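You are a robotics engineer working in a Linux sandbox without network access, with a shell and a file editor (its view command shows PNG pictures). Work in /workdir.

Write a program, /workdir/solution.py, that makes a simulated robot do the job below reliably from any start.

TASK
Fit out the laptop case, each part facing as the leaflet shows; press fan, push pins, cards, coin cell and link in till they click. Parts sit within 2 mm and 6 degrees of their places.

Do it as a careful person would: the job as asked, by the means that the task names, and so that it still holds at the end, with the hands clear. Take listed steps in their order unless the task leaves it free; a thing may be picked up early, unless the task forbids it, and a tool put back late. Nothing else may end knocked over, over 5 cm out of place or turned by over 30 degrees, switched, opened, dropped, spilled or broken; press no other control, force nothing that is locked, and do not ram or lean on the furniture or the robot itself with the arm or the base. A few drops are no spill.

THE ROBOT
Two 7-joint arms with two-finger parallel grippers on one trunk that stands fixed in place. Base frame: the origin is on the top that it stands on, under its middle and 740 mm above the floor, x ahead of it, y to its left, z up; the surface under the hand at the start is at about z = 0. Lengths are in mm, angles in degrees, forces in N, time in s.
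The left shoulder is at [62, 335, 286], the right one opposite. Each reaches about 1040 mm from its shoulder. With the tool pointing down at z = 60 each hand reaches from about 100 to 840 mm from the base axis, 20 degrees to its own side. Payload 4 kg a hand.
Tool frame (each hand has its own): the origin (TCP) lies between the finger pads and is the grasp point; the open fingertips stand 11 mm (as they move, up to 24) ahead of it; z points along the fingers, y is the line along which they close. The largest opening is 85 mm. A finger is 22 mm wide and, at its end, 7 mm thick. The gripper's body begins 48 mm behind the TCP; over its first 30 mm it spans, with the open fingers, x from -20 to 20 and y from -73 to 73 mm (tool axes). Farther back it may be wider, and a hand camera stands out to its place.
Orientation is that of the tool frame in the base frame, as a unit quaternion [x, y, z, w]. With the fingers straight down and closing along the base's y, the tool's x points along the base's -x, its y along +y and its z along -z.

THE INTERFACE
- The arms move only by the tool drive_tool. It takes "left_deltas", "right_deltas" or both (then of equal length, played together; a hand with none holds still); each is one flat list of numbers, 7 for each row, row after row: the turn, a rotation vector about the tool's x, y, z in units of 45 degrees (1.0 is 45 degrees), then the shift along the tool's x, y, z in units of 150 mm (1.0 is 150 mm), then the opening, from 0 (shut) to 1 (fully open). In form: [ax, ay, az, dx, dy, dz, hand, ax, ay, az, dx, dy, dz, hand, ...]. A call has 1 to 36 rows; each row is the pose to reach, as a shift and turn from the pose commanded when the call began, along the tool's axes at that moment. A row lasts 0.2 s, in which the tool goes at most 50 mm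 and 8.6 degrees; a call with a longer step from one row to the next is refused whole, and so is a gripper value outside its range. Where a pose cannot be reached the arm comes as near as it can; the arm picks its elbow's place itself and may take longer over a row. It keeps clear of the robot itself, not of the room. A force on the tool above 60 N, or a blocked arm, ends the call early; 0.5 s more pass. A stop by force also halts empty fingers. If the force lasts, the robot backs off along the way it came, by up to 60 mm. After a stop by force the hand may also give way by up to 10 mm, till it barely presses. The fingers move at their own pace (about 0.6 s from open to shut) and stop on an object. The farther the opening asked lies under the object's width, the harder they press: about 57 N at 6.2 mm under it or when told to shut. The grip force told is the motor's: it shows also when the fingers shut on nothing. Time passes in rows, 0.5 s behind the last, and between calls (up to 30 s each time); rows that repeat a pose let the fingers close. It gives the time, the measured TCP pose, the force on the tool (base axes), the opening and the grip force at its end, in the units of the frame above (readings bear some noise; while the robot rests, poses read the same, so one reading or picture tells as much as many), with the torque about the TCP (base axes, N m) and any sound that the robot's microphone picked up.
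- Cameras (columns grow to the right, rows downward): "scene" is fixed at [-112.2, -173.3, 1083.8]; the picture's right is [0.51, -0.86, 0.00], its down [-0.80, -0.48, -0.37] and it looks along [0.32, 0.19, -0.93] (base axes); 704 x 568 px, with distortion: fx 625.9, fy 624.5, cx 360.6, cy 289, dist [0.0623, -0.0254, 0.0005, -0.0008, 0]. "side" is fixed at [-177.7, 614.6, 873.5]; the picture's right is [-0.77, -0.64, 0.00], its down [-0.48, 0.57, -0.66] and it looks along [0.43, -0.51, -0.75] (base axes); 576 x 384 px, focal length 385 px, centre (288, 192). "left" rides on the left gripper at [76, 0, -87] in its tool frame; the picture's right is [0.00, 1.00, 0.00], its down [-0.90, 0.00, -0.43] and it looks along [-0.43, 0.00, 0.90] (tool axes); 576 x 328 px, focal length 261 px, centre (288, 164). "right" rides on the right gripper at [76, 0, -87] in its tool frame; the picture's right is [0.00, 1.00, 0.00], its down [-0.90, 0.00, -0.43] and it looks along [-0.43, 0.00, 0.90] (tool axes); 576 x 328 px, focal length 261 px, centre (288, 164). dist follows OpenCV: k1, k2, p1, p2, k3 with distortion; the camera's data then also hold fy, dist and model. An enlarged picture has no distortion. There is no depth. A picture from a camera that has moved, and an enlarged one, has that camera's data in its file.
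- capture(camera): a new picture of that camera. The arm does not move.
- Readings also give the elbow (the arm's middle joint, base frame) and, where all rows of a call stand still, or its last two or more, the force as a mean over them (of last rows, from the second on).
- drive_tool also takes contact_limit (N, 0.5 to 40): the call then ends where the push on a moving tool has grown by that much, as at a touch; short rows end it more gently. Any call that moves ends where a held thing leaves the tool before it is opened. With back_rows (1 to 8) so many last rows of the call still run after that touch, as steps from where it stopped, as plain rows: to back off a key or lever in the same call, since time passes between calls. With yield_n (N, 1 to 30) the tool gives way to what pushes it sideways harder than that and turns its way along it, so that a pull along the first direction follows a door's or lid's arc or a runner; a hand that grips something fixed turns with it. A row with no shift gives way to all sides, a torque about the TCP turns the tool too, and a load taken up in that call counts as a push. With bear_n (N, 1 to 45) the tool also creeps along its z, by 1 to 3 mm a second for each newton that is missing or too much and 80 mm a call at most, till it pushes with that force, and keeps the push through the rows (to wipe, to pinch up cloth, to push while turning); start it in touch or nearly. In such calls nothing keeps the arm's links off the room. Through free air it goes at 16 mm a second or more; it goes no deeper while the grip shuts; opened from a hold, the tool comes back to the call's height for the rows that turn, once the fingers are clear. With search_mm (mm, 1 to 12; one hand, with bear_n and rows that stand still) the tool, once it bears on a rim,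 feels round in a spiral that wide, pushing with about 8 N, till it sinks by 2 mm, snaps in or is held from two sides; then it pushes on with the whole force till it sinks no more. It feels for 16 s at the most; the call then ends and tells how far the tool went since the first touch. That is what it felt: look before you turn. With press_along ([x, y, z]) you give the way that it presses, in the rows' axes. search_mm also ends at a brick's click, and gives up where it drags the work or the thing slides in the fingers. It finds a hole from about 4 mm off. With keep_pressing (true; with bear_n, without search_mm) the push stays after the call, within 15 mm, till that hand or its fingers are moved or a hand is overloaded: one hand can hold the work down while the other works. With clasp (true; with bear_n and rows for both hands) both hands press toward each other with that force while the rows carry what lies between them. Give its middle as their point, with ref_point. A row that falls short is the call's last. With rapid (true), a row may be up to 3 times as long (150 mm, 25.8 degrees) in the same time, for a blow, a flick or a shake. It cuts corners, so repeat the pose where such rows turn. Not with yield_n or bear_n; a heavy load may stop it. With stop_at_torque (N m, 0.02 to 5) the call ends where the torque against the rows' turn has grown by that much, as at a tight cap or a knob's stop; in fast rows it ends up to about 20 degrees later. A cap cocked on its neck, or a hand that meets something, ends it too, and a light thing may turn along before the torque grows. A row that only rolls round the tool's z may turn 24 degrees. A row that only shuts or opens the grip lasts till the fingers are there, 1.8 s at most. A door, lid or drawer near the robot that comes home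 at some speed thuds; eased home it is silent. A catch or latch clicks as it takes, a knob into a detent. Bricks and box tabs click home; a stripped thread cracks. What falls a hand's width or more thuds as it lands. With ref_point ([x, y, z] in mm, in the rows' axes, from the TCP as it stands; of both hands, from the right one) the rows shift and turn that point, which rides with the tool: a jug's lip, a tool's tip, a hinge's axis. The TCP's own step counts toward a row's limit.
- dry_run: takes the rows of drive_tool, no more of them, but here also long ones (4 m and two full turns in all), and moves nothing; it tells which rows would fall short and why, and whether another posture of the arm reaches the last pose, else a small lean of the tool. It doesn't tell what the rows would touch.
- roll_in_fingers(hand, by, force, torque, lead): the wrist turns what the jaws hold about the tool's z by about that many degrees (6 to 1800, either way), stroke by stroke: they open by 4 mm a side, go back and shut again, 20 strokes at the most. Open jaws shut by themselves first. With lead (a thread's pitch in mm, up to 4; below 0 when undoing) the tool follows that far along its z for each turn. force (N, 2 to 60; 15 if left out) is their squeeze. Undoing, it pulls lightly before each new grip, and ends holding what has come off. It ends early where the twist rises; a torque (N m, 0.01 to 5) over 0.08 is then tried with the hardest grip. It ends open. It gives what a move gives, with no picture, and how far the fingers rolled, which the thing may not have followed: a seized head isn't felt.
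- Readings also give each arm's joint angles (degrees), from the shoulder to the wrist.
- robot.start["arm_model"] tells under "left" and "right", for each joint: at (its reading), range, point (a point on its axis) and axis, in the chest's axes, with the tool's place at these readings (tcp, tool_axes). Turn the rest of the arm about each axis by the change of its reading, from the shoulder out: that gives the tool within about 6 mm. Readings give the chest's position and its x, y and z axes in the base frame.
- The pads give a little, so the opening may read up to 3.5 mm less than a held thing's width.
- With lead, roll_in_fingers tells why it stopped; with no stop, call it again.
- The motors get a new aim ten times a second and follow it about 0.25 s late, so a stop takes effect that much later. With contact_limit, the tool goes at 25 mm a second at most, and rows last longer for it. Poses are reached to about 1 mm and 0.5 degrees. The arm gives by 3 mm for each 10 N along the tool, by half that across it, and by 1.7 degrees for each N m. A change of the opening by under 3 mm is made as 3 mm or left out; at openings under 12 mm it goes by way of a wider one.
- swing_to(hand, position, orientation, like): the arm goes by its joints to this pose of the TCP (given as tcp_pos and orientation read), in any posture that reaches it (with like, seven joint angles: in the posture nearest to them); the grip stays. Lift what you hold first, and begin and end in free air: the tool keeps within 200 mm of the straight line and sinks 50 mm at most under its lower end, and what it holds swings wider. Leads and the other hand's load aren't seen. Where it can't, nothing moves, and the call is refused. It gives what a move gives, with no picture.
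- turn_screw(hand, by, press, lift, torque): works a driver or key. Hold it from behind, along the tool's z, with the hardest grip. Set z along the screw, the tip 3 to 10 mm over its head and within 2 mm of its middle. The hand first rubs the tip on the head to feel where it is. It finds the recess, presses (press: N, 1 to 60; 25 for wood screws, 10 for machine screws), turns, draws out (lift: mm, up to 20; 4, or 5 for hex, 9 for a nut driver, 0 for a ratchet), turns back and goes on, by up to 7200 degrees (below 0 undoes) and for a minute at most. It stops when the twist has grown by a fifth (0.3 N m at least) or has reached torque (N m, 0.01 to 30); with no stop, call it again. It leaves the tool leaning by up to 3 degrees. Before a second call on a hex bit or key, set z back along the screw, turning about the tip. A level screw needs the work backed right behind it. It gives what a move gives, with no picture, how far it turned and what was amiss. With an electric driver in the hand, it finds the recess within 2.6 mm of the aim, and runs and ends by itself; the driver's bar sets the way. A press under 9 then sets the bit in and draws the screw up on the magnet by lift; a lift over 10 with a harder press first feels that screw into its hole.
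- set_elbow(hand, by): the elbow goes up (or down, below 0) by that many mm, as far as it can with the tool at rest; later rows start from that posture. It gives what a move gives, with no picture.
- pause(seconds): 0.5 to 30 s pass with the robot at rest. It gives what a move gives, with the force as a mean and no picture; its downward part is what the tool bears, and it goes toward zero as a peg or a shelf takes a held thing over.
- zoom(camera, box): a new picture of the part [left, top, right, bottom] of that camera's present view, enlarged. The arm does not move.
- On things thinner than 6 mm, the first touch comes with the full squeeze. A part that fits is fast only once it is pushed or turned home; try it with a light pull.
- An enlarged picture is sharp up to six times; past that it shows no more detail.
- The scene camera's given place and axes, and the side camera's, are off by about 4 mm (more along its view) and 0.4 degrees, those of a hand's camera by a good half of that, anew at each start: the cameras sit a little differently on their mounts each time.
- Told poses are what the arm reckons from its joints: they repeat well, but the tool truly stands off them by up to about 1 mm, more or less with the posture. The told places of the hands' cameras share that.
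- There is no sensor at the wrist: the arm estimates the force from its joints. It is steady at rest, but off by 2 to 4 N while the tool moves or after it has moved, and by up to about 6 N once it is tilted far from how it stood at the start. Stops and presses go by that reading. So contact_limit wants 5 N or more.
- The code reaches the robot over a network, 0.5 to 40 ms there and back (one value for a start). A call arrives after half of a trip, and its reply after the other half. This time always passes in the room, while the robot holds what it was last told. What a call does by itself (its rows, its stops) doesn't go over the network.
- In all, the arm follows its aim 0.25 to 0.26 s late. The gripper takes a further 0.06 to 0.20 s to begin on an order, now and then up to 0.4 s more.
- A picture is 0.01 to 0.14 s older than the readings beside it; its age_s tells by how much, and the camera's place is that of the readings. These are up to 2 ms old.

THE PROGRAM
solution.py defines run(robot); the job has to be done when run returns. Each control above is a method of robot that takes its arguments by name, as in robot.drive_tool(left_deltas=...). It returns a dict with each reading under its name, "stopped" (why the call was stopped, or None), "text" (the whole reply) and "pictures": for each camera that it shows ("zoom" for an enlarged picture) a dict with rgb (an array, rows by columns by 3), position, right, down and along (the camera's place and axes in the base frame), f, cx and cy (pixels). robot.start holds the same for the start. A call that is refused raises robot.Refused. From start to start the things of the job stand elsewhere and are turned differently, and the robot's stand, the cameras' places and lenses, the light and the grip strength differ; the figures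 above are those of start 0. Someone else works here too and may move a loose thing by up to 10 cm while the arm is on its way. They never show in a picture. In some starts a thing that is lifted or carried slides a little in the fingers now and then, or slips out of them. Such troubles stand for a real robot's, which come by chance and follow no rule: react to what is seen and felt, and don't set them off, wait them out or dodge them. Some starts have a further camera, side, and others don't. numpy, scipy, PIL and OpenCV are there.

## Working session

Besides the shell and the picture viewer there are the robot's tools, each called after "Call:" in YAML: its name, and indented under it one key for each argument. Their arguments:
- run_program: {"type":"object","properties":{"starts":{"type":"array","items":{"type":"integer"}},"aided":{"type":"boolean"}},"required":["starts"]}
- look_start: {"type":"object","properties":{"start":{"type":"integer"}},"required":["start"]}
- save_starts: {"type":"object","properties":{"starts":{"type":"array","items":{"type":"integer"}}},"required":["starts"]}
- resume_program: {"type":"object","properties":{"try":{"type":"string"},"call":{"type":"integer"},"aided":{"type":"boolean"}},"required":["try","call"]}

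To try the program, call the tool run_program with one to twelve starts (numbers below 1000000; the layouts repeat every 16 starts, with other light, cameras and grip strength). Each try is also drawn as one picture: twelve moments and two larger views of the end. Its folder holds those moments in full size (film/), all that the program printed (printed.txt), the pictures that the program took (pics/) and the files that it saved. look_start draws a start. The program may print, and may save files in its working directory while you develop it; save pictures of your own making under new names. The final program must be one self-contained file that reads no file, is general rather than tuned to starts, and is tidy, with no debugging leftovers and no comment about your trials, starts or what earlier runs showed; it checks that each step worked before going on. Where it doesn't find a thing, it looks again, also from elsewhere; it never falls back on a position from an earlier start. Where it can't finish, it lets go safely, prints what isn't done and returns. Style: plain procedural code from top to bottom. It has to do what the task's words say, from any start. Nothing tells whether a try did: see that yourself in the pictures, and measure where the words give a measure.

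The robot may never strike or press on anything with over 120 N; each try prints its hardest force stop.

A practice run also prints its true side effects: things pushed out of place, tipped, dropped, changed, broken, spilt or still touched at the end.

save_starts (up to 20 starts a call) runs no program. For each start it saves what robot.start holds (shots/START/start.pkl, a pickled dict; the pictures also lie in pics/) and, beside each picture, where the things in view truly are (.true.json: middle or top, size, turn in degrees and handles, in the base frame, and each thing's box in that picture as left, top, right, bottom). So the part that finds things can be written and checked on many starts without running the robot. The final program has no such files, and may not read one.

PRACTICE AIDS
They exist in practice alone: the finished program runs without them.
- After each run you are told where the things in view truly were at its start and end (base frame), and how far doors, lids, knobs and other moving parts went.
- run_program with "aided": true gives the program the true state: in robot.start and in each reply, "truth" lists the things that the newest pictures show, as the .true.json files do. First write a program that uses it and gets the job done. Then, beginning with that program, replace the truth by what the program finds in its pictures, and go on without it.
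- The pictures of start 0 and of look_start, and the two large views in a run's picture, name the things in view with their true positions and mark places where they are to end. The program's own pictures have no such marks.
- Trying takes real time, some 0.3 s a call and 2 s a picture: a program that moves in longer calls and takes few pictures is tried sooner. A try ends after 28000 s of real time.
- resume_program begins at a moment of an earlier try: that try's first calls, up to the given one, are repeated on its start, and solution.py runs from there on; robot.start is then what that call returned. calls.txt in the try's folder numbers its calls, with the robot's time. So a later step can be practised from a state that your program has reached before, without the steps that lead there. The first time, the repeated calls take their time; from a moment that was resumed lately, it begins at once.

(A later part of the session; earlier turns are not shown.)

```bash
cd /workdir; cat src/e_find.py src/f_plan.py
```

```text
# ---------------------------------------------------------------- finding things

# The ranges of brightness, of red against green and of blue against green that each colour takes.
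TINTS = dict(black=((0, -0.1, -0.1), (0.6, 0.1, 0.1)), dark=((0, -0.15, -0.1), (0.9, 0.15, 0.12)),
             white=((0.5, -0.08, -0.12), (2, 0.08, 0.06)), metal=((0.2, -0.08, -0.08), (2, 0.1, 0.08)),
             green=((0, -1, -1), (1.1, -0.06, -0.06)), blue=((0, -1, 0.04), (1.1, 0, 1)), red=((0, 0.1, -0.1), (1.1, 1, 0.1)),
             orange=((0, 0.1, -1), (1.1, 1, -0.06)), yellow=((0.3, -0.2, -1), (1.3, 0.3, -0.05)))
ALIKE_AFTER = dict(speaker=180, touchpad=180, link=180, coin=90)
TRAY, PAD = 6.0, 13.0
PIXELS = np.dstack(np.meshgrid(np.arange(576.0), np.arange(328.0)))


def rays(view, uv):
    return np.concatenate([(uv - view['c']) / view['f'], np.ones_like(uv[..., :1])], -1) @ view['T'][:3, :3].T


def ground(view, uv, z):
    """Where the pixels' rays meet the level z."""
    eye, along = view['T'][:3, 3], rays(view, np.asarray(uv, float))
    return eye + along * (z - eye[2]) / np.minimum(along[..., 2:], -0.05)


def tint(view, rgb):
    r, g, b = np.moveaxis(rgb / S['white'][view['hand']], -1, 0)
    bright = (r + g + b) / 3
    return np.stack([bright, (r - g) / (bright + 0.2), (b - g) / (bright + 0.2)], -1)


def floor_level(view, uv):
    """How high the ground is at these pixels, going by its colour: the green mat, a pale tray or something else."""
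    bright, red, blue = np.moveaxis(tint(view, sample(view['rgb'], uv)), -1, 0)
    mat = (red < -0.09) & (blue > red) & (blue < 0.03) & (bright < 0.65)
    return np.where(inside(view, uv), np.where(mat, 0, np.where(red < 0.09, TRAY, PAD)), np.inf)


def changes(old, new):
    """The surroundings of all that differs between two pictures from the same place, as a mask."""
    before, square = sample(old['rgb'], project(old, ground(new, PIXELS, 12))), np.ones((3, 3))
    before *= np.median((new['rgb'] + 1) / (before + 1))
    excess = np.maximum(cv2.erode(before, square) - new['rgb'], new['rgb'] - cv2.dilate(before, square))
    differs = ((excess - 0.06 * before).max(2) > 4 + 4 * new['grain']) & inside(new, PIXELS)
    return cv2.dilate(np.float32(cv2.blur(np.float32(differs), (5, 5)) > 0.2), np.ones((9, 9)))


def colour_match(shape, T, view):
    """How well the picture's colours agree with those of a shape at this pose, from 0 to 1."""
    outline, eye = project(view, apply(T, shape['points'])), view['T'][:3, 3]
    uv = np.mgrid[0:1:24j, 0:1:24j].reshape(2, -1).T * np.ptp(outline, axis=0) + outline.min(0)
    beyond = eye + rays(view, uv) * 1.3 * norm(T[:3, 3] - eye)
    enter, leave = crossings(shape, apply(inv(T), beyond), apply(inv(T), eye))
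    names = np.array([s['colour'] for s in shape['solids']])[np.where(enter < leave, leave, 0).argmax(1)]
    hit, seen = (enter < leave).any(1) & inside(view, uv), tint(view, sample(view['rgb'], uv[None])[0])
    total, weights = 0.0, 1e-9
    for name in set(names[hit]) & set(TINTS):
        these = seen[hit & (names == name)]
        miss = (these - np.clip(these, *TINTS[name])) / (0.12, 0.04, 0.04)
        total, weights = total + np.exp(-(miss ** 2).sum(1)).sum(), weights + len(these)
    return total / weights


def plan_view(view, z, pitch, area):
    """The picture's edge directions on the level z as seen from above, and the x and y of its first cell."""
    corners = ground(view, [(0, 0), (576, 0), (0, 328), (576, 328)], z)[:, :2]
    low, high = np.maximum(corners.min(0), area[0]), np.minimum(corners.max(0), area[1])
    if (high - low).min() < 8 * pitch:
        return None, low
    x, y = np.meshgrid(np.arange(low[0], high[0], pitch), np.arange(low[1], high[1], pitch))
    uv = project(view, np.stack([x, y, np.full_like(x, z)], -1))
    blur = max(0.4 * pitch * view['f'] / (view['T'][2, 3] - z), 0.3)
    top = sample(cv2.GaussianBlur(view['rgb'], (0, 0), blur), uv)
    gx, gy = (cv2.Sobel(top, cv2.CV_32F, *axis) / 8 for axis in ((1, 0), (0, 1)))
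    field = np.stack([(gx * gx - gy * gy).mean(2), (2 * gx * gy).mean(2)], -1)
    field *= inside(view, uv)[..., None] / (norm(field, axis=2, keepdims=True) + (view['grain'] + 1.5) ** 2)
    field *= sample(view['changed'], uv)[..., None]
    return cv2.GaussianBlur(np.float32(field), (0, 0), 0.7), low


def stances(name):
    """The ways in which a thing rests on the level z = 0, each with the angle after which it looks the same."""
    if name == 'pin':
        return [(shift(-2, 0, 5.5), 360), (shift(0, 0, 8) @ ry(90), 1)]
    return [(raised(np.eye(4), 3 * (name == 'sink')), ALIKE_AFTER.get(name, 360))]


def matches(name, view, area, z, pitch, most, yaws=None):
    """The best places for a shape's outline in a picture: (score, pose), were its top at the level z."""
    shape, found = SHAPES[name], []
    field, low = plan_view(view, z, pitch, area)
    if field is None:
        return []
    for stance, period in stances(name):
        eye = apply(inv(stance), (0.0, 0.0, 3000.0))
        points, along = edge_points(shape, eye, pitch * 0.7)
        shown = ~hidden(shape, np.eye(4), points, eye)
        points, along = apply(stance, points[shown]), along[shown] @ stance[:3, :3].T
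        radius = norm(points[:, :2], axis=1).max() / pitch
        half = int(radius) + 2
        padded = cv2.copyMakeBorder(field, half, half, half, half, cv2.BORDER_CONSTANT)
        best, best_yaw = np.zeros(field.shape[:2]), np.zeros(field.shape[:2])
        for yaw in np.arange(0, period, min(150 / radius, 20)) if yaws is None else yaws:
            cell = np.round(apply(rz(yaw), points)[:, :2] / pitch).astype(int) + half
            angle = 2 * (np.arctan2(along[:, 1], along[:, 0]) + np.radians(yaw + 90))
            pattern = np.zeros((2 * half + 1, 2 * half + 1, 2), np.float32)
            np.add.at(pattern, (cell[:, 1], cell[:, 0]), np.c_[np.cos(angle), np.sin(angle)] / len(cell))
            score = cv2.matchTemplate(padded, pattern, cv2.TM_CCORR)
            best, best_yaw = np.maximum(best, score), np.where(score > best, yaw, best_yaw)
        rows, columns = np.nonzero((best == cv2.dilate(best, np.ones((9, 9)))) & (best > 0.15))
        for k in np.argsort(-best[rows, columns])[:most]:
            r, c = rows[k], columns[k]
            place = shift(*(low + np.array([c, r]) * pitch), z - np.median(points[:, 2]))
            found.append((best[r, c], place @ rz(best_yaw[r, c]) @ stance))
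    return sorted(found, key=lambda match: -match[0])


def lowest(name, T):
    return apply(T, SHAPES[name]['points'])[:, 2].min()


def slid(T, view, z):
    """A pose moved along the camera's ray until its origin has risen by z."""
    along = T[:3, 3] - view['T'][:3, 3]
    return shift(*(along * z / along[2])) @ T


def looseness(name, mm, tilt):
    """The spread for a fit: a pin may not roll, since nothing shows it."""
    return (*mm, 0.01, tilt, 10) if name == 'pin' else (*mm, tilt, tilt, 6)


def likeness(name, T, views, shares):
    return float(np.mean([share * colour_match(SHAPES[name], T, view) for view, share in zip(views, shares)]))


def size_of(name):
    return np.ptp(SHAPES[name]['points'], axis=0).max()


def sightings(name, views, area, wanted, tilt):
    """Where a part may lie in these pictures, best first: (score, pose, picture)."""
    rough = []
    for view in views:
        pitch = max(min(size_of(name) / 32, 3), 0.9 * view['T'][2, 3] / view['f'], 0.6)
        rough += [(score, T, view) for score, T in matches(name, view, area, 14, pitch, 12) if wanted(T) and not any(
            hidden(shape, pose, raised(T, 3)[None, :3, 3], view['T'][:3, 3])[0]
            for shape, pose in ((SHAPES['leaflet'], S['leaflet']), (SHAPES['stand'], np.eye(4)), view['blockers'][0]))]
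    rough = [(score * (0.15 + colour_match(SHAPES[name], T, view)), T, view) for score, T, view in rough]
    found = []
    for _, T, view in sorted(rough, key=lambda match: -match[0])[:14]:
        fits = [fit(SHAPES[name], slid(T, view, z - lowest(name, T)), [view], looseness(name, (4, 4, 4), tilt), 2)
                for z in (0, PAD)]
        T, shares = max(fits, key=lambda result: result[1][0])
        found.append((likeness(name, T, [view], shares), T, view))
    found.sort(key=lambda match: -match[0])
    return [one for k, one in enumerate(found) if all(norm(one[1][:2, 3] - other[1][:2, 3]) > 14 for other in found[:k])]


def find_case(views):
    rough = [(*match, view) for view in views for match in matches('case', view, S['bench'], 12, 2.5, 2, np.arange(-104, -75, 2))]
    fits = [fit(SHAPES['case'], slid(T, view, -T[2, 3]), [view], (6, 6, 0.05, 0.01, 0.01, 2), 3) for _, T, view in rough]
    return max(((shares[0], T) for T, shares in fits), key=lambda result: result[0], default=(0, None))


def find_leaflet(views):
    """Seeks the pose behind the case at which the leaflet's outline has paper inside it and none outside."""
    def outline(grow):
        along = np.linspace(0.05, 0.95, 12)
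        return apply(rx(59.3), [(424 * t - 212, -grow, 0) for t in along] + [(u * (212 + grow), 298 * t, 0) for t in along for u in (-1, 1)])

    def contrast(poses, view):
        pale = []
        for grow in (-5, 5):
            uv = project(view, outline(grow) @ poses[:, :3, :3].transpose(0, 2, 1) + poses[:, None, :3, 3])
            pale.append(np.where(inside(view, uv), np.minimum(sample(view['rgb'], uv).min(-1) / S['white'][view['hand']].min(), 0.6), np.nan))
        return np.nansum(pale[0] - pale[1], axis=1)

    poses = np.array([S['case'] @ shift(x, y, 0) @ rz(yaw)
                      for x in range(-150, 151, 6) for y in range(125, 290, 5) for yaw in range(-18, 19, 3)])
    score = sum(contrast(poses, view) for view in views)
    return score.max(), poses[score.argmax()]


# ---------------------------------------------------------------- choosing a grip

# The leaflet's steps: the part, its seat in the case and whether it is pressed.
STEPS = [('speaker', (-134, -65, 11), False), ('speaker', (134, -65, 11), False),
         ('hinge', (-122, 88.5, 11), False), ('hinge', (122, 88.5, 11), False),
         ('port', (125, 29, 12.7), False), ('touchpad', (0, -65, 11), False), ('fan', (-124.05, 19, 11), True),
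         ('sink', (-58, 61, 17), False), ('pin', (-58, 84, 19), True), ('pin', (-58, 38, 19), True),
         ('memory', (18, 75, 15.3), True), ('memory', (18, 29, 15.3), True), ('coin', (-62, -5, 15.5), True),
         ('storage', (8, -11, 15.3), True), ('link', (96, 9, 16.5), True), ('radio', (118, 40.2, 16.4), True),
         ('battery', (0, -65, 14.3), False)]

# Where a part may be held, the best hold first: the closing line's angle from its y, the width, the place of
# the fingertips, how much higher they may stay, and how far the hold may slide along the part.
HOLDS = dict(speaker=[(90, 21.9, (0, 0, 2), 3.5, 12)],
             hinge=[(90, 39.7, (0, 5, 1), 3, 0), (0, 18.7, (0, 4, 1), 2.5, 0)],
             port=[(90, 44, (0, 0, -1), 1.7, 24)],
             touchpad=[(0, 40, (0, 0, -1), 1.7, 24)],
             fan=[(axis, 52, (0, 0, 2), 4, 12) for axis in (0, 90)],
             sink=[(0, 10, (-28, 0, 1.5), 2, 0), (0, 15.8, (-55, 0, -3), 3, 0)],
             memory=[(0, 30, (0, 0, -1), 1.7, 20), (90, 68, (0, 0, -1), 1.7, 6)],
             coin=[(axis, 19.8, (0, 0, -1.6), 2.2, 4) for axis in (0, 90, 45, 135)],
             storage=[(0, 22, (0, 0, -1), 1.7, 24), (90, 80.1, (0, 0, -1), 1.7, 0)],
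             link=[(0, 13.9, (0, 0, -0.2), 2, 12), (90, 44, (0, 0, -0.2), 2, 0)],
             radio=[(90, 22.1, (0, 0, -0.9), 1.6, 6), (0, 30, (0, 0, -0.9), 1.6, 6)],
             battery=[(0, 53.6, (0, 0, 1), 2.5, 30)])
TILTS = (0, 8, -8, 15, -15, 22, -22, 30, -30, 36, -36)
OPEN_BY = 8.0
LET_GO = 3.0


def home(k):
    name, place, _ = STEPS[k]
    return shift(*place) @ ry(-90 * (name == 'pin'))


def corner_at(corner, yaw, tilt, width):
    """The tool's pose that puts the fingertips' lower corner at this point."""
    return shift(*corner) @ pointing(yaw, tilt) @ shift(np.copysign(11, tilt), 0, -tip_z(width))


def grips(name, T):
    """The ways to hold a part that lies at T, the best first. grip is the tool's pose in the part's frame;
    a grip that is not true serves only to lay the part down elsewhere. A kind that has failed costs more."""
    found = pin_grips(T) if name == 'pin' else []
    for n, (axis, width, place, spare, play) in enumerate(HOLDS.get(name, [])):
        roll = np.degrees(np.arcsin((T @ rz(axis))[2, 1]))
        for skew in {0, roll * (abs(roll) > 3)}:
            base = shift(*place) @ rz(axis) @ rx(-skew) @ shift(0, 0, -width / 2 * np.sin(np.radians(abs(skew))))
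            span = width * np.cos(np.radians(skew)) + 1.6 * np.sin(np.radians(abs(skew)))
            for slide, tilt, flip in product({play * share for share in (-1, -0.5, -0.25, 0, 0.25, 0.5, 1)}, TILTS, (0, 180)):
                a, depth = np.radians(abs(tilt) + 0.01), spare + 0.6
                back = np.copysign(min(22 * np.cos(a), depth / np.tan(a)) - depth * np.tan(a), tilt) / 2
                back *= 0.3 if name == 'coin' and tilt else 1
                G = base @ shift(slide, 0, 0) @ rz(flip) @ corner_at((-back, 0, 0), 0, tilt, span)
                found.append(dict(cost=0.8 * n + abs(tilt) / 8 + abs(slide) / 5 + abs(skew) / 4, grip=G, width=span,
                                  spare=spare, true=not skew, kind=(n, round(slide / 16), not skew)))
    for way in found:
        way['cost'] += 4 * S['missed'].count(way['kind'])
    return sorted(found, key=lambda way: way['cost'])


def pin_grips(T):
    """A lying pin is taken nearly square to the fingers with its shaft standing out past their side, so that the hand
    can turn over and set it in; else by its head, its shaft or its ends, to be laid where there is room for that.
    One that stands on its shaft is taken from above, and one that stands on its head aslant, to be laid down."""
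    def way(cost, G, width, spare, kind, true=False):
        return dict(cost=cost, grip=G, width=width, spare=spare, true=true, kind=kind)

    def over(tilt, z, width):
        return corner_at((-np.copysign(11 - abs(tilt) / 4, tilt), 0, z), 0, tilt, width)

    if T[2, 0] >= 0.6:
        return [way(0, ry(90) @ rz(yaw) @ over(0, 2, 11), 11, 2.8, yaw % 180 // 60, True) for yaw in range(0, 360, 30)]
    if T[2, 0] <= -0.6:
        return [way(abs(abs(tilt) - 45) / 10 + 2 * (width < 11), ry(-90) @ rz(yaw) @ corner_at((-tilt / 45, 0, z), 0, tilt, width),
                    width, spare, (width, yaw % 180 // 60))
                for yaw, tilt, (width, z, spare) in product(range(0, 360, 30), (45, -45, 35, -35, 55, -55), ((11, -7.5, 2), (4.1, 0.6, 1.2)))]
    found = [way(0, corner_at((20.3, 0, -5.2), 0, -8, 11), 11, 1.2, 'square', True)]
    for tilt, flip, slide in product(TILTS, (0, 180), (0, 7, -7)):
        cost = 0.1 + abs(tilt) / 8 + abs(slide) / 8
        found.append(way(cost, shift(4 + slide, 0, 0) @ rz(flip) @ over(tilt, -5, 11), 11, 2.8, ('head', slide)))
        found.append(way(cost + 2, shift(1.1, slide, 0) @ rz(flip + 90) @ over(tilt, -3, 13.8), 13.8, 1.8, ('ends', slide)))
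    for tilt, flip in product((0.01, 8), (0, 180)):
        G = shift(-1 - tilt / 8, 0, -2.4) @ rz(flip) @ corner_at((0, 0, 0), 0, tilt if flip else -tilt, 4.1)
        found.append(way(2.5 + tilt / 8, G, 4.1, 1.7, 'shaft'))
    return found


def seat_poses(k, G):
    """The poses in the case's frame at which a part held so is let in. A pin leans a little to keep the hand up."""
    name, place, _ = STEPS[k]
    if name != 'pin':
        return [home(k)]
    slant = max(15 + np.degrees(np.arcsin(G[0, 2])), 0)
    return [shift(*place) @ rz(yaw) @ shift(0, 0, -5) @ ry(slant - 90) @ shift(5, 0, 0) for yaw in range(0, 360, 15)]


def finger_points(width, spread):
    """Points on the fingers' ends, in the tool's frame, while they open by so much from this width."""
    ends = [(x, 0) for x in np.linspace(-11.4, 11.4, 13)] + [(x, -z) for x in (-11.4, 11.4) for z in (2.5, 5, 9)]
    return np.array([(x, side * (w / 2 + y), tip_z(w) + z) for x, z in ends for side in (-1, 1)
                     for w, y in ((width, 0.3), (width, 2), (width, 4.2), (width, 6.6), (min(width + spread, 85), 7))])


def headroom(T, width, spread, things, most=9.0):
    """How far the tool has to stay above this pose for the fingers to keep off these things."""
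    points = apply(T, finger_points(width, spread))
    near = [(shape, pose) for shape, pose in things if distances(shape, pose, points.mean(0)[None])[0] < width / 2 + 30]
    for rise in np.arange(0, most, 0.3):
        if all(distances(shape, pose, points + (0, 0, rise)).min() > 0.05 for shape, pose in near):
            return rise
    return np.inf


def load_of(name, G):
    """The corners of a box around a held part, in the tool's frame."""
    points = SHAPES[name]['points']
    return apply(inv(G), list(product(*np.c_[points.min(0), points.max(0)])))


def workable(hand, T, width, load=NOTHING, room=0.0):
    """Whether the hand can work at this pose and come to it from above."""
    return reachable(hand, (T, raised(T, 45)), width, load, room)


def ground_under(thing, points):
    """How high the ground is under points beside a part. A part on its pad has the tray around it."""
    low = lowest(thing['name'], thing['T'])
    if low > 10 or within_case(thing['T']):
        return np.full(len(points), min(low, TRAY))
    levels, spots = [], points * (1, 1, 0) + (0, 0, 3)
    for view in thing['views']:
        covered = [hidden(shape, T, spots + (*offset, 0), view['T'][:3, 3]) for offset in circle(0, 0, 1.3, 4)
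                   for shape, T in ((SHAPES[thing['name']], raised(thing['T'], 1)), view['blockers'][0])]
        levels.append(np.where(np.any(covered, axis=0), np.inf, floor_level(view, project(view, spots)[None])[0]))
    levels = np.min(levels + [np.full(len(points), np.inf)], axis=0)
    return np.where((levels > low + 3) & (levels < np.inf), levels, low)


def pick_rise(thing, way, spread):
    """How far a grip has to be raised to keep the fingers off all else. What the part rests on may be touched,
    so the case counts as lying no higher than the part's lowest point allows."""
    name, T = thing['name'], thing['T']
    points = apply(T @ way['grip'], finger_points(way['width'], spread))
    rise = max((ground_under(thing, points) - points[:, 2]).max(), 0)
    others = [(SHAPES[other['name']], other['T']) for other in S['things']
              if other['score'] > 0.55 and norm(other['T'][:2, 3] - T[:2, 3]) > 9]
    sunk = max(distances(SHAPES['case'], S['case'], apply(T, SHAPES[name]['points'])).min(), -1.5)
    others += [(shape, raised(S['case'] @ U, min(sunk, 0))) for shape, U in in_case()]
    return rise + headroom(raised(T @ way['grip'], rise), way['width'], spread, others, way['spare'] - rise)


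def stretch(hand, T):
    """A small cost for working near either end of the arm's reach."""
    return ((norm(apply(T, (0, 0, -310)) - shoulder(hand)) - 480) / 250) ** 4


def lifts(thing, way):
    """The hands that can take a part with this grip, each with the grip as it then is. Where there is little room, the fingers open less."""
    pose = thing['T'] @ way['grip']
    hands = [hand for hand in SIDE if workable(hand, pose, way['width'] + OPEN_BY)]
    for spread in (OPEN_BY, LET_GO + 0.5) if hands else ():
        rise = pick_rise(thing, way, spread)
        if rise < np.inf:
            return [dict(way, hand=hand, rise=rise, spread=spread, grip=inv(thing['T']) @ raised(pose, rise),
                         cost=way['cost'] + rise + stretch(hand, pose) + (OPEN_BY - spread) / 2) for hand in hands]
    return []


def way_in(k, hand, G, width, source):
    """The best pose at the seat for a part held so, for a hand that comes from a pose: (cost, pose in the case's frame)."""
    found, before = [(np.inf, None)], posture(hand, source) if source is not None else None
    for seat in seat_poses(k, G):
        T = S['case'] @ seat @ G
        if workable(hand, T, width, load_of(STEPS[k][0], G)):
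            far = 0 if before is None else sweep(before, posture(hand, T)) / 200
            cramped = 1 - workable(hand, T, width, room=15)
            found.append((headroom(seat @ G, width, LET_GO, in_case(), 6) / 2 + stretch(hand, T) + far + cramped, seat))
    return min(found, key=lambda way: way[0])


def direct_plan(k, thing):
    """The best way for one hand to take a part to its seat, or None."""
    best = dict(cost=12)
    for way in grips(thing['name'], thing['T']):
        if way['cost'] >= best['cost'] - 0.6:
            break
        for lift in lifts(thing, way) if way['true'] else []:
            extra, seat = way_in(k, lift['hand'], lift['grip'], lift['width'], thing['T'] @ lift['grip'])
            if lift['cost'] + extra < best['cost']:
                best = dict(lift, cost=lift['cost'] + extra, seat=seat)
    return best if 'seat' in best else None


def detour(spots, source):
    """What the way from a point to the case costs by way of these spots. Behind the robot's stand there is little room."""
    return norm(spots - S['case'][:3, 3], axis=1) + 0.6 * norm(spots - source, axis=1) + 5 * np.maximum(60 - spots[:, 0], 0)


def free_spots(radius, source):
    """Places on the bare mat with this much room around them, those on the shortest way from a point to the case first."""
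    x, y = np.meshgrid(np.arange(*S['bench'][:, 0], 4), np.arange(*S['bench'][:, 1], 4))
    P = np.stack([x, y, 0 * x], -1)
    bare = cv2.medianBlur(np.uint8(np.any([floor_level(view, project(view, P)) == 0 for view in S['views']], axis=0)), 5)
    for thing in S['things']:
        bare[norm(P[..., :2] - thing['T'][:2, 3], axis=-1) < norm(SHAPES[thing['name']]['points'], axis=1).max()] = 0
    room = cv2.distanceTransform(np.pad(bare, 1), cv2.DIST_L2, 5)[1:-1, 1:-1] * 4
    spots = P[::6, ::6][room[::6, ::6] > radius]
    return spots[np.argsort(detour(spots, source))]


def put_pose(name, rest, G, width):
    """The tool's pose that lays a part held so on the mat, with its closing line level. A pin that was
    taken standing is let go with its shaft still a little raised."""
    if name == 'pin':
        rest = rest @ ry(np.clip(np.degrees(np.arcsin(G[0, 2])) - 20, 0, 20)) @ rx(np.degrees(np.arctan2(-G[1, 2], -G[2, 2])))
    T = rest @ G
    level_out = frame(turn(unit(np.cross(T[:3, 1], (0, 0, 1))), -np.degrees(np.arcsin(T[2, 1]))))
    T = shift(*rest[:3, 3]) @ level_out @ shift(*-rest[:3, 3]) @ T
    return raised(T, 0.3 - apply(T, np.r_[finger_points(width, LET_GO), apply(inv(G), SHAPES[name]['points'])])[:, 2].min())


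def staging_plan(k, ways_up, source):
    """A way to lay a part, held in one of these ways, on the mat where it can be taken anew for its seat, or None."""
    name = STEPS[k][0]
    stance = stances(name)[0][0]
    stance = stance @ ry(4.5) @ shift(0, 0, -1.2) if name == 'sink' else stance
    onward = [(way, hand) for way in [way for way in grips(name, stance) if way['true']][:24] for hand in SIDE
              if way_in(k, hand, way['grip'], way['width'], None)[0] < np.inf]
    for room, spot in product((30, 0), free_spots(norm(SHAPES[name]['points'], axis=1).max() + 30, source) if ways_up else []):
        found = []
        for yaw in range(0, 360, 45):
            rest = shift(*spot) @ rz(yaw) @ stance
            later = next((way['cost'] + stretch(hand, rest @ way['grip']) for way, hand in onward if stretch(hand, rest @ way['grip']) < 0.4
                          and workable(hand, rest @ way['grip'], way['width'] + OPEN_BY, room=room)), None)
            for lift in ways_up if later is not None else []:
                T = put_pose(name, rest, lift['grip'], lift['width'])
                if workable(lift['hand'], T, lift['width'], load_of(name, lift['grip']), room):
                    found.append(dict(lift, cost=10 + lift['cost'] + later + stretch(lift['hand'], T), rest=rest))
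                    break
        if found:
            return min(found, key=lambda plan: plan['cost'])
    return None


def plan_for(k, thing):
    """How to take a part: straight to its seat if one grip serves, else to the mat. None if no grip does."""
    ways_up = (lift for way in grips(thing['name'], thing['T']) for lift in lifts(thing, way))
    return direct_plan(k, thing) or staging_plan(k, sorted(islice(ways_up, 16), key=lambda lift: lift['cost']), thing['T'][:3, 3])


def tidied(name, T):
    """Of the poses that look the same, the one nearest to the case's turn; a pin's is the one with its y level."""
    if name == 'pin':
        y = unit(np.cross((0, 0, 1), T[:3, 0])) if abs(T[2, 0]) < 0.999 else T[:3, 1]
        return frame(np.c_[T[:3, 0], y, np.cross(T[:3, 0], y)], T[:3, 3])
    period = ALIKE_AFTER.get(name, 360)
    return T @ rz(-period * round(heading((inv(S['case']) @ T)[:, 0]) / period))
```

```bash
cd /workdir; cat src/g_look.py
```

```text
# ---------------------------------------------------------------- looking about

def vantage(point, height, jitter=0.0, thrift=0.0):
    """A hand and a pose from which its camera sees a point from above, clear of the fingers.
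    The nearer hand is taken; a parked one counts as farther by thrift."""
    hands = sorted(SIDE, key=lambda hand: norm(point[:2] - shoulder(hand)[:2]) + thrift * S['idle'][hand])
    offsets = np.vstack([(0, 0)] + [circle(0, 0, height * r, 8) for r in (0.14, 0.28, 0.44)]) + S['random'].normal(0, jitter, 2)
    for offset in offsets:
        eye = np.array([*(point[:2] + offset), height])
        z = unit(point - eye)
        for hand in hands:
            for yaw in (0, 180, 90, -90):
                x = unit(np.cross(z, apply(rz(yaw), (1, 0, 0))))
                T = frame(np.c_[x, np.cross(z, x), z], eye) @ rx(-13) @ inv(CAMERA)
                if reachable(hand, [T], 85, room=15):
                    return hand, T
    raise Failed('there is nowhere to look from')


def overview(hand, T):
    travel(hand, T)
    if opening(hand) < 80:
        set_fingers(hand, 85)
    return dict(zoom(hand, (288, 100), 165), pose=T)


def calibrate(hand):
    """Finds how the camera truly sits on the hand, from how it sees its own fingers."""
    S['fix'][hand], errors, tips = np.eye(4), [], shift(0, 0, 12)
    for width in (30, 50, 40, 20, 45, 35):
        set_fingers(hand, width)
        pads = model(finger_solids(opening(hand))[:4])
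        pads['edges'] = pads['edges'][pads['edges'][:, [2, 5]].max(1) > tip_z(opening(hand)) - 30]
        view = dict(look(hand, apply(tool(hand), pads['points']), 4), blockers=[])
        fits = [fit(pads, view['tool'] @ shift(*start), [view], (3, 3, 4, 0.3, 0.3, 0.4), 2.5, view['tool'])
                for start in ((0, 0, 0), (2, 0, -3), (-2, 0, 3))]
        T, shares = max(fits, key=lambda result: result[1][0])
        errors += [gap(view['tool'] @ tips, T @ tips)] * int(shares[0] > 0.75)
        if len(errors) == 3:
            break
    if not errors:
        raise Failed(f'the {hand} camera does not show its fingers')
    S['fix'][hand] = inv(CAMERA) @ tips @ inv(nudge(np.median(errors, axis=0))) @ inv(tips) @ CAMERA
    set_fingers(hand, 85)


def survey(jitter=0.0):
    """Takes pictures of the whole bench from above."""
    low, high = S['bench']
    places = [vantage(np.array([*(low + (high - low) * (u, v)), 0]), 500, jitter) for v in (0.81, 0.5, 0.19) for u in (0.2, 0.5, 0.8)]
    return [overview(hand, T) for hand, T in sorted(places, key=lambda place: place[0])]


def set_up():
    """Parks both arms, checks the cameras and finds the case, the bench around it and the leaflet."""
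    for hand in SIDE:
        move(hand, raised(aim(hand), max(400 - tool(hand)[2, 3], 0)))
    for hand in sorted(SIDE, key=lambda hand: -SIDE[hand] * tool(hand)[1, 3]):
        swing(hand, parking(hand), posture(hand, parking(hand)))
    set_bench(S['bench'])
    for y in (150, -150):
        hand, T = vantage(np.array([290.0, y, 0]), 600)
        travel(hand, T)
        calibrate(hand)
        S['views'].append(zoom(hand, (288, 164), 288))
        pixels = S['views'][-1]['rgb'][:200].reshape(-1, 3)
        S['white'][hand] = np.median(pixels[pixels.min(1) > np.percentile(pixels.min(1), 88)], axis=0)
    share, S['case'] = find_case(S['views'])
    if share < 0.6:
        S['views'] = survey()
        share, S['case'] = find_case(S['views'])
    if share < 0.6:
        raise Failed('the case was not found')
    set_bench(S['case'][:2, 3] + np.array([(-390, -650), (410, 650)]))
    S['leaflet'] = find_leaflet(S['views'])[1]
    S['views'] = survey()
    S['leaflet'] = find_leaflet(S['views'])[1]
    for name in sorted({step[0] for step in STEPS}, key=lambda name: -size_of(name)):
        seek(name, S['views'], S['bench'], False)


def missing(name):
    return sum(step[0] == name and k not in S['placed'] for k, step in enumerate(STEPS))


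def over_case(points):
    return (np.abs(apply(inv(S['case']), points)[..., :2]) < (174, 120)).all(-1)


def within_case(T):
    return over_case(T[:3, 3])


def unclaimed(name, T, case_too):
    """Whether a pose is clear of the parts that are known already, and of the case unless that is searched too."""
    if not case_too and within_case(T):
        return False
    if any(STEPS[k][0] == name and norm((S['case'] @ U)[:2, 3] - T[:2, 3]) < 8 for k, U in S['placed'].items()):
        return False
    return all(distances(SHAPES[thing['name']], thing['T'], np.array([[*T[:2, 3], thing['T'][2, 3] + 1]]))[0] > 3
               for thing in S['things'] if thing['name'] == name or not case_too)


def seek(name, views, area, lost):
    """Notes the likeliest places of the parts of this name that are still unknown. A lost one may lie aslant, or in the case."""
    wanted = missing(name) - sum(thing['name'] == name and thing['score'] > 0.6 for thing in S['things']) + 3 * (name == 'pin' or lost)
    found = sightings(name, views, area, lambda T: unclaimed(name, T, lost), 10 if lost or name == 'sink' else 1.5)
    for score, T, view in found[:max(wanted, 0)]:
        score *= 0.7 ** sum(other == name and norm(T[:2, 3] - place) < 10 for other, place in S['doubted'])
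        if score > (0.25 if lost else 0.4):
            note(name, T, score, [view])


def note(name, T, score, views=()):
    """Notes where a part lies, and the pictures that show it there."""
    eye = views[-1]['T'] if views else raised(T, 200)
    S['things'].append(dict(name=name, T=tidied(name, T), score=score, views=views, eye=eye, seen_from=None))


def forget(thing):
    S['things'] = [other for other in S['things'] if other is not thing]


def all_known(name):
    """Whether as many parts of this name are known for sure as are still to be fitted."""
    return sum(thing['name'] == name and thing['score'] > 0.8 for thing in S['things']) >= missing(name)


def search(name, point):
    """Looks for a lost part wherever something has changed since the earlier pictures, beginning near a point.
    Only the newest picture of the case tells what has changed in it."""
    def remoteness(old):
        return norm(ground(old, (288, 164), 0)[:2] - point[:2]) - 1000 * (old is S['before'] and over_case(point))

    def likely():
        return sum(thing['name'] == name and thing['score'] > 0.5 for thing in S['things'])

    S['things'] = [thing for thing in S['things'] if thing['name'] != name or thing['score'] > 0.6]
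    known = likely()
    for old in sorted(S['views'] + [S['before']], key=remoteness):
        view = overview(old['hand'], old['pose'])
        view['changed'] = changes(old, view) * np.float32((old is S['before']) | ~over_case(ground(view, PIXELS, 12)))
        seek(name, [view], S['bench'], True)
        if likely() > known:
            return


def two_views(hand, pose, points, width):
    """Two close pictures of these points from well apart, with the tool turned as in this pose."""
    def serves(T):
        camera = dict(T=T @ CAMERA, f=261.4, c=np.array([288, 164]))
        apart = unit(camera['T'][:3, 3] - middle) @ unit((last @ CAMERA)[:3, 3] - middle) < np.cos(np.radians(13))
        return (apart and (np.abs(project(camera, middle) - (288, 130)) < (200, 105)).all()
                and not hidden(model(finger_solids(wide)), T, middle[None], camera['T'][:3, 3])[0] and reachable(hand, (T, last), wide)
                and room_for(hand, arm_balls(hand, posture(hand, T), 85)) > 6)

    last, middle, wide = raised(pose, 45), points.mean(0), min(width + 36, 85)
    offsets = [(-65, 0, 75), (-30, 55, 75), (-30, -55, 75), (-45, 0, 95), (0, 55, 60), (0, -55, 60), (45, 0, 60), (-35, 0, 45),
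               (0, 40, 45), (0, -40, 45), (70, 0, 100), (0, 0, 130)]
    firsts = (shift(*apply(rz(heading(pose[:, 1]) + 90), offset)) @ pose for offset in offsets)
    first = next(filter(serves, firsts), None)
    if first is None:
        S['barred'].append((hand, pose))
        raise Failed('there is no second view')
    travel(hand, first)
    set_fingers(hand, wide)
    views = [look(hand, points, 22)]
    if move(hand, last):
        raise Failed('stopped while looking')
    return views + [look(hand, points, 22)]


def locate(name, T, seen_in, views):
    """Fits a part that lies about at T to two close pictures, trying it level first: (likeness, pose)."""
    shape = SHAPES[name]
    outline = apply(T, shape['points'])[:, :2]
    area = outline.min(0) - 20, outline.max(0) + 20
    found = matches(name, views[1], area, 12, np.clip(size_of(name) / 45, 0.45, 2.5), 2)
    guesses = [(T, seen_in)] + [(U, views[1]) for _, U in found[:3 if name == 'pin' else 1]]
    best = (0.0, T)
    for slant in (0, 7, 15, 24, 35):
        for (guess, view), way in product(guesses, range(0, 360 if slant else 1, 45 if slant > 10 else 90)):
            aslant = shift(*guess[:3, 3]) @ rz(heading(guess[:, 0]) + way) @ rx(slant) @ rz(-heading(guess[:, 0]) - way) @ frame(guess[:3, :3])
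            for z in (None, 0, TRAY, PAD, 19):
                start = aslant if z is None else slid(aslant, view, z - lowest(name, aslant))
                U, shares = fit(shape, start, views, looseness(name, (4, 4, 4), 6), 1.8)
                best = max(best, (likeness(name, U, views, shares), U), key=lambda result: result[0])
                if best[0] > 0.8 and name != 'pin':
                    return best
        if best[0] > 0.68 or best[0] < 0.15:
            break
    return best


def examine(thing, hand, pose, width):
    """Looks closely at a part, from above the pose at which it is to be taken. If it is not there, looks around."""
    name = thing['name']
    views = two_views(hand, pose, apply(thing['T'], SHAPES[name]['points']), width)
    score, T = locate(name, thing['T'], dict(T=thing['eye']), views)
    if score < (0.4 if name == 'pin' else 0.5):
        forget(thing)
        S['doubted'].append((name, thing['T'][:2, 3]))
        return all_known(name) or search(name, thing['T'][:3, 3])
    T = tidied(name, fit(SHAPES[name], T, views, looseness(name, (3, 3, 3), 6), 0.6)[0])
    if name == 'pin' and T[2, 0] < -0.94:
        T = fit(SHAPES[name], shift(*T[:3, 3]) @ ry(90), views, (3, 3, 3, 0.01, 0.01, 0.01), 1.2)[0]
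    elif np.sin(np.radians(lean(T))) * size_of(name) < 2 and T[2, 2] > 0:
        T = shift(*T[:3, 3]) @ rz(heading(T[:, 0]))
    over = lowest(name, T) - max(z for z in (-np.inf, 0, TRAY, PAD) if z < lowest(name, T))
    if 0.6 < over < 3 and not within_case(T):
        T = slid(T, views[1], 0.6 - over)
    thing.update(T=T, score=1 + score, views=views, eye=views[1]['T'], seen_from=(hand, pose))
```

```bash
cd /workdir; cat src/h_job.py src/i_run.py
```

```text
# ---------------------------------------------------------------- handling the parts

HOVER = 12.0
PROUD = 1.3
SQUEEZE = dict(port=4.2, pin=6.0)


def offsets(k, T):
    """How far a part at this pose in the case's frame is from its seat: sideways, upward and in its lean."""
    name, points = STEPS[k][0], SHAPES[STEPS[k][0]]['points']
    moves = apply(T, points) - apply(home(k), points)
    sideways = norm(moves.mean(0)[:2]) if name in ('pin', 'coin') else norm(moves[:, :2], axis=1).max()
    return sideways, moves[:, 2].mean(), lean(T @ inv(home(k)))


def in_seat(k, T):
    """Whether a part at this pose in the case's frame needs no more than a push."""
    sideways, high, slant = offsets(k, T)
    return high < 4 and (sideways < 2.5 and slant < 18 if STEPS[k][0] == 'pin' else sideways < 1.8 and slant < 10)


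def above(point):
    """A hand and a pose from which two close pictures of a point can be taken."""
    for tilt, yaw, hand in product(TILTS, range(0, 360, 45), SIDE):
        pose = shift(*point) @ pointing(yaw, tilt) @ shift(0, 0, -24)
        if workable(hand, pose, 50):
            return hand, pose
    return None


def choose(k):
    """Finds a part for this step and looks at it until there is a plan that has been seen from close by.
    What lies in the case is taken first. There is no plan for a part that lies in its seat already."""
    name = STEPS[k][0]
    for _ in range(12):
        things = [thing for thing in S['things'] if thing['name'] == name and thing['score'] > 0.8 * all_known(name)]
        things.sort(key=lambda thing: -thing['score'] - (thing['score'] > 0.4) * within_case(thing['T']))
        if not things:
            seek(name, survey(40), S['bench'], True)
            continue
        thing = things[0]
        if thing['seen_from'] and in_seat(k, inv(S['case']) @ thing['T']):
            return thing, None
        plan = plan_for(k, thing)
        if plan:
            pose = thing['T'] @ plan['grip']
            if thing['seen_from'] and thing['seen_from'][0] == plan['hand']:
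                d = gap(thing['seen_from'][1], pose)
                if norm(d[:3]) < 32 and norm(d[3:]) < 25 and reachable(plan['hand'], (aim(plan['hand']), pose), plan['width']):
                    return thing, plan
            examine(thing, plan['hand'], pose, plan['width'])
        elif not thing['seen_from'] and above(thing['T'][:3, 3]):
            examine(thing, *above(thing['T'][:3, 3]), 40)
        else:
            forget(thing)
            S['doubted'].append((name, thing['T'][:2, 3]))
    raise Failed(f'no {name} was found within reach')


def lower(hand, T):
    """Goes down to a pose unless something is touched first. Tells by how much it fell short."""
    before = force(hand)[2]
    for limit in (7, 8.5, 10):
        if not move(hand, T, step=2.5, contact_limit=limit) or force(hand)[2] - before > 3 or tool(hand)[2, 3] < T[2, 3] + 0.5:
            break
    return tool(hand)[2, 3] - T[2, 3]


def pick(thing, plan):
    """Takes a part up and notes how it is held. Where the fingers have little room, they go down till they touch."""
    name, hand, width, pose = thing['name'], plan['hand'], plan['width'], thing['T'] @ plan['grip']
    thing['seen_from'] = None
    S['missed'].append(plan['kind'])
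    if move(hand, raised(pose, 13), width + plan['spread'], step=15):
        raise Failed('stopped above the part')
    deeper = min(plan['rise'], 0.9)
    if lower(hand, raised(pose, -deeper)) - deeper > max(plan['spare'] - plan['rise'], 1.2):
        raise Failed('the fingers met something')
    set_fingers(hand, width - SQUEEZE.get(name, 2.5 if plan['true'] else 4.5))
    if not holding(hand) or abs(opening(hand) - width) > (2 if plan['true'] else 4):
        set_fingers(hand, width + plan['spread'])
        raise Failed('the grip did not take')
    G = plan['grip'].copy()
    G[:3, 3] += G[:3, :3] @ (gap(pose, tool(hand))[:3] * (1, 0, 1))
    forget(thing)
    S['load'] = dict(plan, name=name, grip=G, width=opening(hand), cost=0, source=thing['T'])
    if move(hand, raised(aim(hand), 16), step=6) or not holding(hand):
        raise Failed('the part was not lifted')
    S['missed'].pop()


def in_hand(name, G, view):
    """The tool's pose in the held part's frame, as the picture shows it."""
    across = np.abs(G[:3, 1]) > 0.7
    spread = (*np.where(across, 0.3, (1.0, 1.0, 0.5)), *np.where(across, 2.5, (0.7, 0.7, 8 if name == 'coin' else 0.7)))
    view, best = dict(view, blockers=view['blockers'][:1]), (0.0, None)
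    for n, (a, x) in enumerate(product((0, 9, -9), (0, 3, -3, 6, -6, 10, -10))):
        start = view['tool'] @ shift(x, 0, 20) @ ry(a) @ shift(0, 0, -20) @ inv(G)
        T, shares = fit(SHAPES[name], start, [view], spread, 1.5)
        best = max(best, (shares[0] - 0.1 * (n > 0), T), key=lambda result: result[0])
        if best[0] > 0.72:
            break
    if best[0] < 0.35:
        raise Failed('the part does not show in the hand')
    return inv(best[1]) @ view['tool']


def case_in(views):
    """Where the case stands as these pictures have it."""
    fits = [fit(SHAPES['case'], S['case'] @ shift(*start), views, (2, 2, 0.8, 0.1, 0.1, 0.3), 1.8, S['case'])
            for start in ((0, 0, 0), (1.5, 0, 0), (-1.5, 0, 0), (0, 1.5, 0), (0, -1.5, 0))]
    return max(fits, key=lambda result: result[1].sum())[0]


def let_go(spread):
    hand, width = S['load']['hand'], S['load']['width']
    S['load'] = None
    set_fingers(hand, width + spread)
    move(hand, raised(aim(hand), 14), step=5)


def line_up(seat):
    """Brings the held part over its seat by the picture. Gives the tool's pose at the seat."""
    name, hand = S['load']['name'], S['load']['hand']
    shape = SHAPES[name]
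    for _ in range(4):
        if not holding(hand):
            raise Failed('the part slipped out')
        view = look(hand, np.r_[apply(tool(hand) @ inv(S['load']['grip']), shape['points']), apply(S['case'] @ seat, shape['points'])], 28)
        G = S['load']['grip'] = in_hand(name, S['load']['grip'], view)
        view['blockers'].append((shape, view['tool'] @ inv(G)))
        goal = case_in([view]) @ seat @ G
        d = gap(tool(hand), raised(goal, HOVER))
        if not reachable(hand, (aim(hand), goal), S['load']['width']):
            raise Failed('the part cannot be lined up')
        if move(hand, raised(goal, HOVER - 2), step=8):
            raise Failed('stopped above the seat')
        if norm(d[:3]) < 3 and norm(d[3:]) < 1.5:
            break
    return goal


def ease_in(hand, T):
    """Goes down in small steps and feels at rest after each, since the arm feels little while a level tool moves.
    Tells by how much it fell short."""
    move(hand, raised(T, 6), step=3)
    before = force(hand)[2]
    for height in (4.6, 3.3, 2.2, 1.1, 0):
        if move(hand, raised(T, height)) or force(hand)[2] - before > 4.5:
            break
    return tool(hand)[2, 3] - T[2, 3]


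def set_in(k, seat):
    """Carries the held part to its seat, lines it up and lets it in. Where a pin misses its hole, it is tried all round."""
    load, pressed, is_pin = S['load'], STEPS[k][2], STEPS[k][0] == 'pin'
    hand = load['hand']
    travel(hand, raised(S['case'] @ seat @ load['grip'], HOVER), load_of(load['name'], load['grip']))
    for attempt, aside in enumerate([(0, 0)] * (3 - is_pin) + [*circle(0, 0, 1.1, 5)] * is_pin):
        goal = shift(*aside, 0) @ line_up(seat)
        rise = max(headroom(seat @ load['grip'], load['width'] - 1, 0, in_case()), PROUD * pressed)
        if rise > 6:
            raise Failed('the part has slid too far in the fingers')
        short = (ease_in if is_pin else lower)(hand, raised(goal, rise + 0.2))
        if short < 1.8 + 0.5 * attempt * (not is_pin):
            return let_go(LET_GO)
        move(hand, raised(goal, HOVER), step=8)
    raise Failed('the part did not go into its seat')


def lay_down(rest):
    """Lays the held part on the mat."""
    name, hand, G, width = (S['load'][key] for key in ('name', 'hand', 'grip', 'width'))
    T = put_pose(name, rest, G, width)
    travel(hand, raised(T, 22), load_of(name, G))
    if not holding(hand):
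        raise Failed('the part slipped out')
    lower(hand, T)
    let_go(OPEN_BY + 2)
    note(name, rest, 1)


def press_pose(k, T):
    """A hand, and its pose in the case's frame, to press a part that lies at T in that frame: with the shut
    fingertips on its top, or for a pin with its head between them, so that they close the way it leans."""
    name, place, _ = STEPS[k]
    top, found = apply(home(k), SHAPES[name]['points'])[:, 2].max(), []
    width, depth, first = (11, 3.8, heading(T[:, 0]) + 90) if name == 'pin' else (0, 0, 0)
    for hand, turned, tilt in product(SIDE, range(0, 360, 30 if name == 'pin' else 90), (0,) if name == 'pin' else (0, 12, -12)):
        local = corner_at((place[0] - 11 * (tilt == 0), place[1], top - depth), 0, tilt, width)
        local = shift(*place) @ rz(first + turned) @ shift(*-np.array(place)) @ local
        pose = S['case'] @ local
        if workable(hand, pose, width) and headroom(local, width, OPEN_BY * (name == 'pin'), in_case()) < 0.5:
            askew = 4 * np.sin(np.radians(turned)) ** 2 * (name == 'pin')
            found.append((stretch(hand, pose) + S['idle'][hand] + norm(gap(tool(hand), pose)[3:]) / 300 + askew + abs(tilt), hand, local))
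    if not found:
        raise Failed('no hand reaches the part to press it')
    return min(found, key=lambda way: way[0])[1:]


def check(k, hand, pose):
    """Looks at a seat. Gives the case's pose, and the part's pose in its frame or None if the part is not there."""
    name, seat = STEPS[k][0], S['case'] @ home(k)
    shape = SHAPES[name]
    views = two_views(hand, pose, apply(seat, shape['points']), 30)
    for view in views:
        view['blockers'].append((shape, seat))
    case = case_in(views)
    fits = [fit(shape, raised(case @ home(k), z), views, looseness(name, (2, 2, 2), 5), 1.5) for z in (0.6, 3)]
    T, shares = max(fits, key=lambda result: result[1].sum())
    return case, inv(case) @ T if likeness(name, T, views, shares) > 0.45 else None


def push(hand, most):
    """Pushes down, harder step by step and easing off what pushes sideways, until there is a click."""
    start, eased = tool(hand)[:3, 3], aim(hand)
    for _ in range(14):
        load, slide = force(hand) - S['unloaded'], tool(hand)[:3, 3] - start
        if S['clicked'] or norm(load) > most - 2 or norm(slide[:2]) > 2.5 or slide[2] < -5:
            break
        step = np.r_[0.1 * load[:2] - 0.5 * slide[:2], -0.3 * np.clip(most - norm(load), 4, 8)]
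        if drive(hand, [shift(*step * part) @ aim(hand) for part in (0.5, 1, 1, 1)]):
            return
    move(hand, eased, step=4)


def press(name, hand, T, most):
    """Presses a part home. A pin is held by its head meanwhile, which sets it upright."""
    width = (11 + OPEN_BY) * (name == 'pin')
    move(hand, raised(T, 12), width)
    set_fingers(hand, width)
    S['unloaded'] = force(hand)
    lower(hand, raised(T, PROUD * (name == 'pin')))
    if name == 'pin':
        set_fingers(hand, 5)
    if name != 'pin' or holding(hand):
        push(hand, most)
    if name == 'pin':
        set_fingers(hand, width)
    move(hand, raised(T, 14), step=5)


def settle(k, T):
    """Makes sure that a part let in about at T is home, pressing it if it is to click. If it is not, it counts as loose again."""
    name, _, pressed = STEPS[k]
    hand, local = press_pose(k, T)
    for attempt in range(4):
        case, T = check(k, hand, S['case'] @ local)
        if T is None or not in_seat(k, T):
            break
        sideways, high, slant = offsets(k, T)
        if sideways < 1.5 and high < 1.5 and slant < 4 and (not pressed or attempt == 3):
            return
        if attempt < 3 and not (pressed and S['clicked']):
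            press(name, hand, case @ local, 54 if pressed else 8)
        if pressed and S['clicked']:
            return
    if not (pressed and S['clicked']):
        note(name, S['case'] @ (home(k) if T is None else T), 1)
        raise Failed('the part is not home')


def put_away(k):
    """Lifts the hands, and lays on the mat what is still held."""
    for hand in SIDE:
        if tool(hand)[2, 3] < 52:
            move(hand, raised(aim(hand), 16), step=8)
    if S['load'] and holding(S['load']['hand']):
        plan = staging_plan(k, [S['load']], tool(S['load']['hand'])[:3, 3])
        if plan is None:
            raise Failed('there is nowhere to lay the part down')
        lay_down(plan['rest'])


def recover(k):
    """Clears up after a try that went wrong: frees the hands and looks for a part that was lost."""
    put_away(k)
    load, S['load'] = S['load'], None
    if load:
        point = (tool(load['hand']) @ inv(load['grip']))[:3, 3]
        if norm(point[:2] - load['source'][:2, 3]) < 15:
            note(load['name'], load['source'], 2)
        else:
            search(load['name'], point)


def fit_part(k):
    """Does one of the leaflet's steps, by way of the mat if no one grip serves from where the part lies."""
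    for _ in range(4):
        thing, plan = choose(k)
        if plan is None:
            forget(thing)
            return settle(k, inv(S['case']) @ thing['T'])
        pick(thing, plan)
        if 'seat' in plan:
            set_in(k, plan['seat'])
            return settle(k, plan['seat'])
        lay_down(plan['rest'])
    raise Failed('no grip serves')


# ---------------------------------------------------------------- the job

def tried(action, times):
    """Does something, over again if it fails. Tells whether it worked."""
    for _ in range(times):
        try:
            action()
            return True
        except Failed as failure:
            print('trying again:', failure)
    return False


def do_step(k, seated=False):
    """Fits one part, mending what goes wrong on the way; a part that is in already is first looked at."""
    def attempt():
        nonlocal seated
        if seated:
            seated = False
            return settle(k, home(k))
        recover(k)
        fit_part(k)

    def picture_case():
        S['before'] = overview(*vantage(S['case'][:3, 3], 370, thrift=1000))

    S['placed'].pop(k, None)
    S.update(clicked=k in S['latched'], barred=[], missed=[], doubted=[])
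    if not (tried(picture_case, 3) and tried(attempt, 10)):
        return False
    S['placed'][k] = home(k)
    if S['clicked']:
        S['latched'].add(k)
    return True


def astray():
    """The steps whose parts do not show in their seats in pictures of the whole case. The battery hides the touchpad."""
    doubtful = [k for k, step in enumerate(STEPS) if step[0] != 'touchpad']
    for x in (-80, 80):
        view = overview(*vantage(apply(S['case'], (x, 0, 15)), 290))
        case = case_in([view])
        for k in list(doubtful):
            name = STEPS[k][0]
            T, shares = fit(SHAPES[name], case @ home(k), [view], looseness(name, (2, 2, 0.3), 0.5), 1.5)
            if shares[0] > 0.5 and offsets(k, inv(case) @ T)[0] < 1.8:
                doubtful.remove(k)
    return doubtful


def fit_out():
    """Goes through the leaflet and then looks the whole work over. Gives the steps that are not done."""
    if not tried(set_up, 3):
        return list(range(len(STEPS)))
    for k in range(len(STEPS)):
        if not do_step(k):
            tried(lambda: put_away(k), 3)
            return list(range(k, len(STEPS)))
    doubtful = []
    tried(lambda: doubtful.extend(astray()), 3)
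    return [k for k in doubtful if not do_step(k, seated=True)]


def run(robot):
    wake(robot)
    undone = fit_out()
    for hand in SIDE:
        tried(lambda: S['idle'][hand] or park(hand), 2)
    for k, (name, _, pressed) in enumerate(STEPS):
        if k in undone:
            print(f'not done: part {k + 1}, the {name}')
        elif pressed and k not in S['latched']:
            print(f'not sure: part {k + 1}, the {name}, sits in its place, but no click was heard')
    if not undone:
        print('all parts are in')
```

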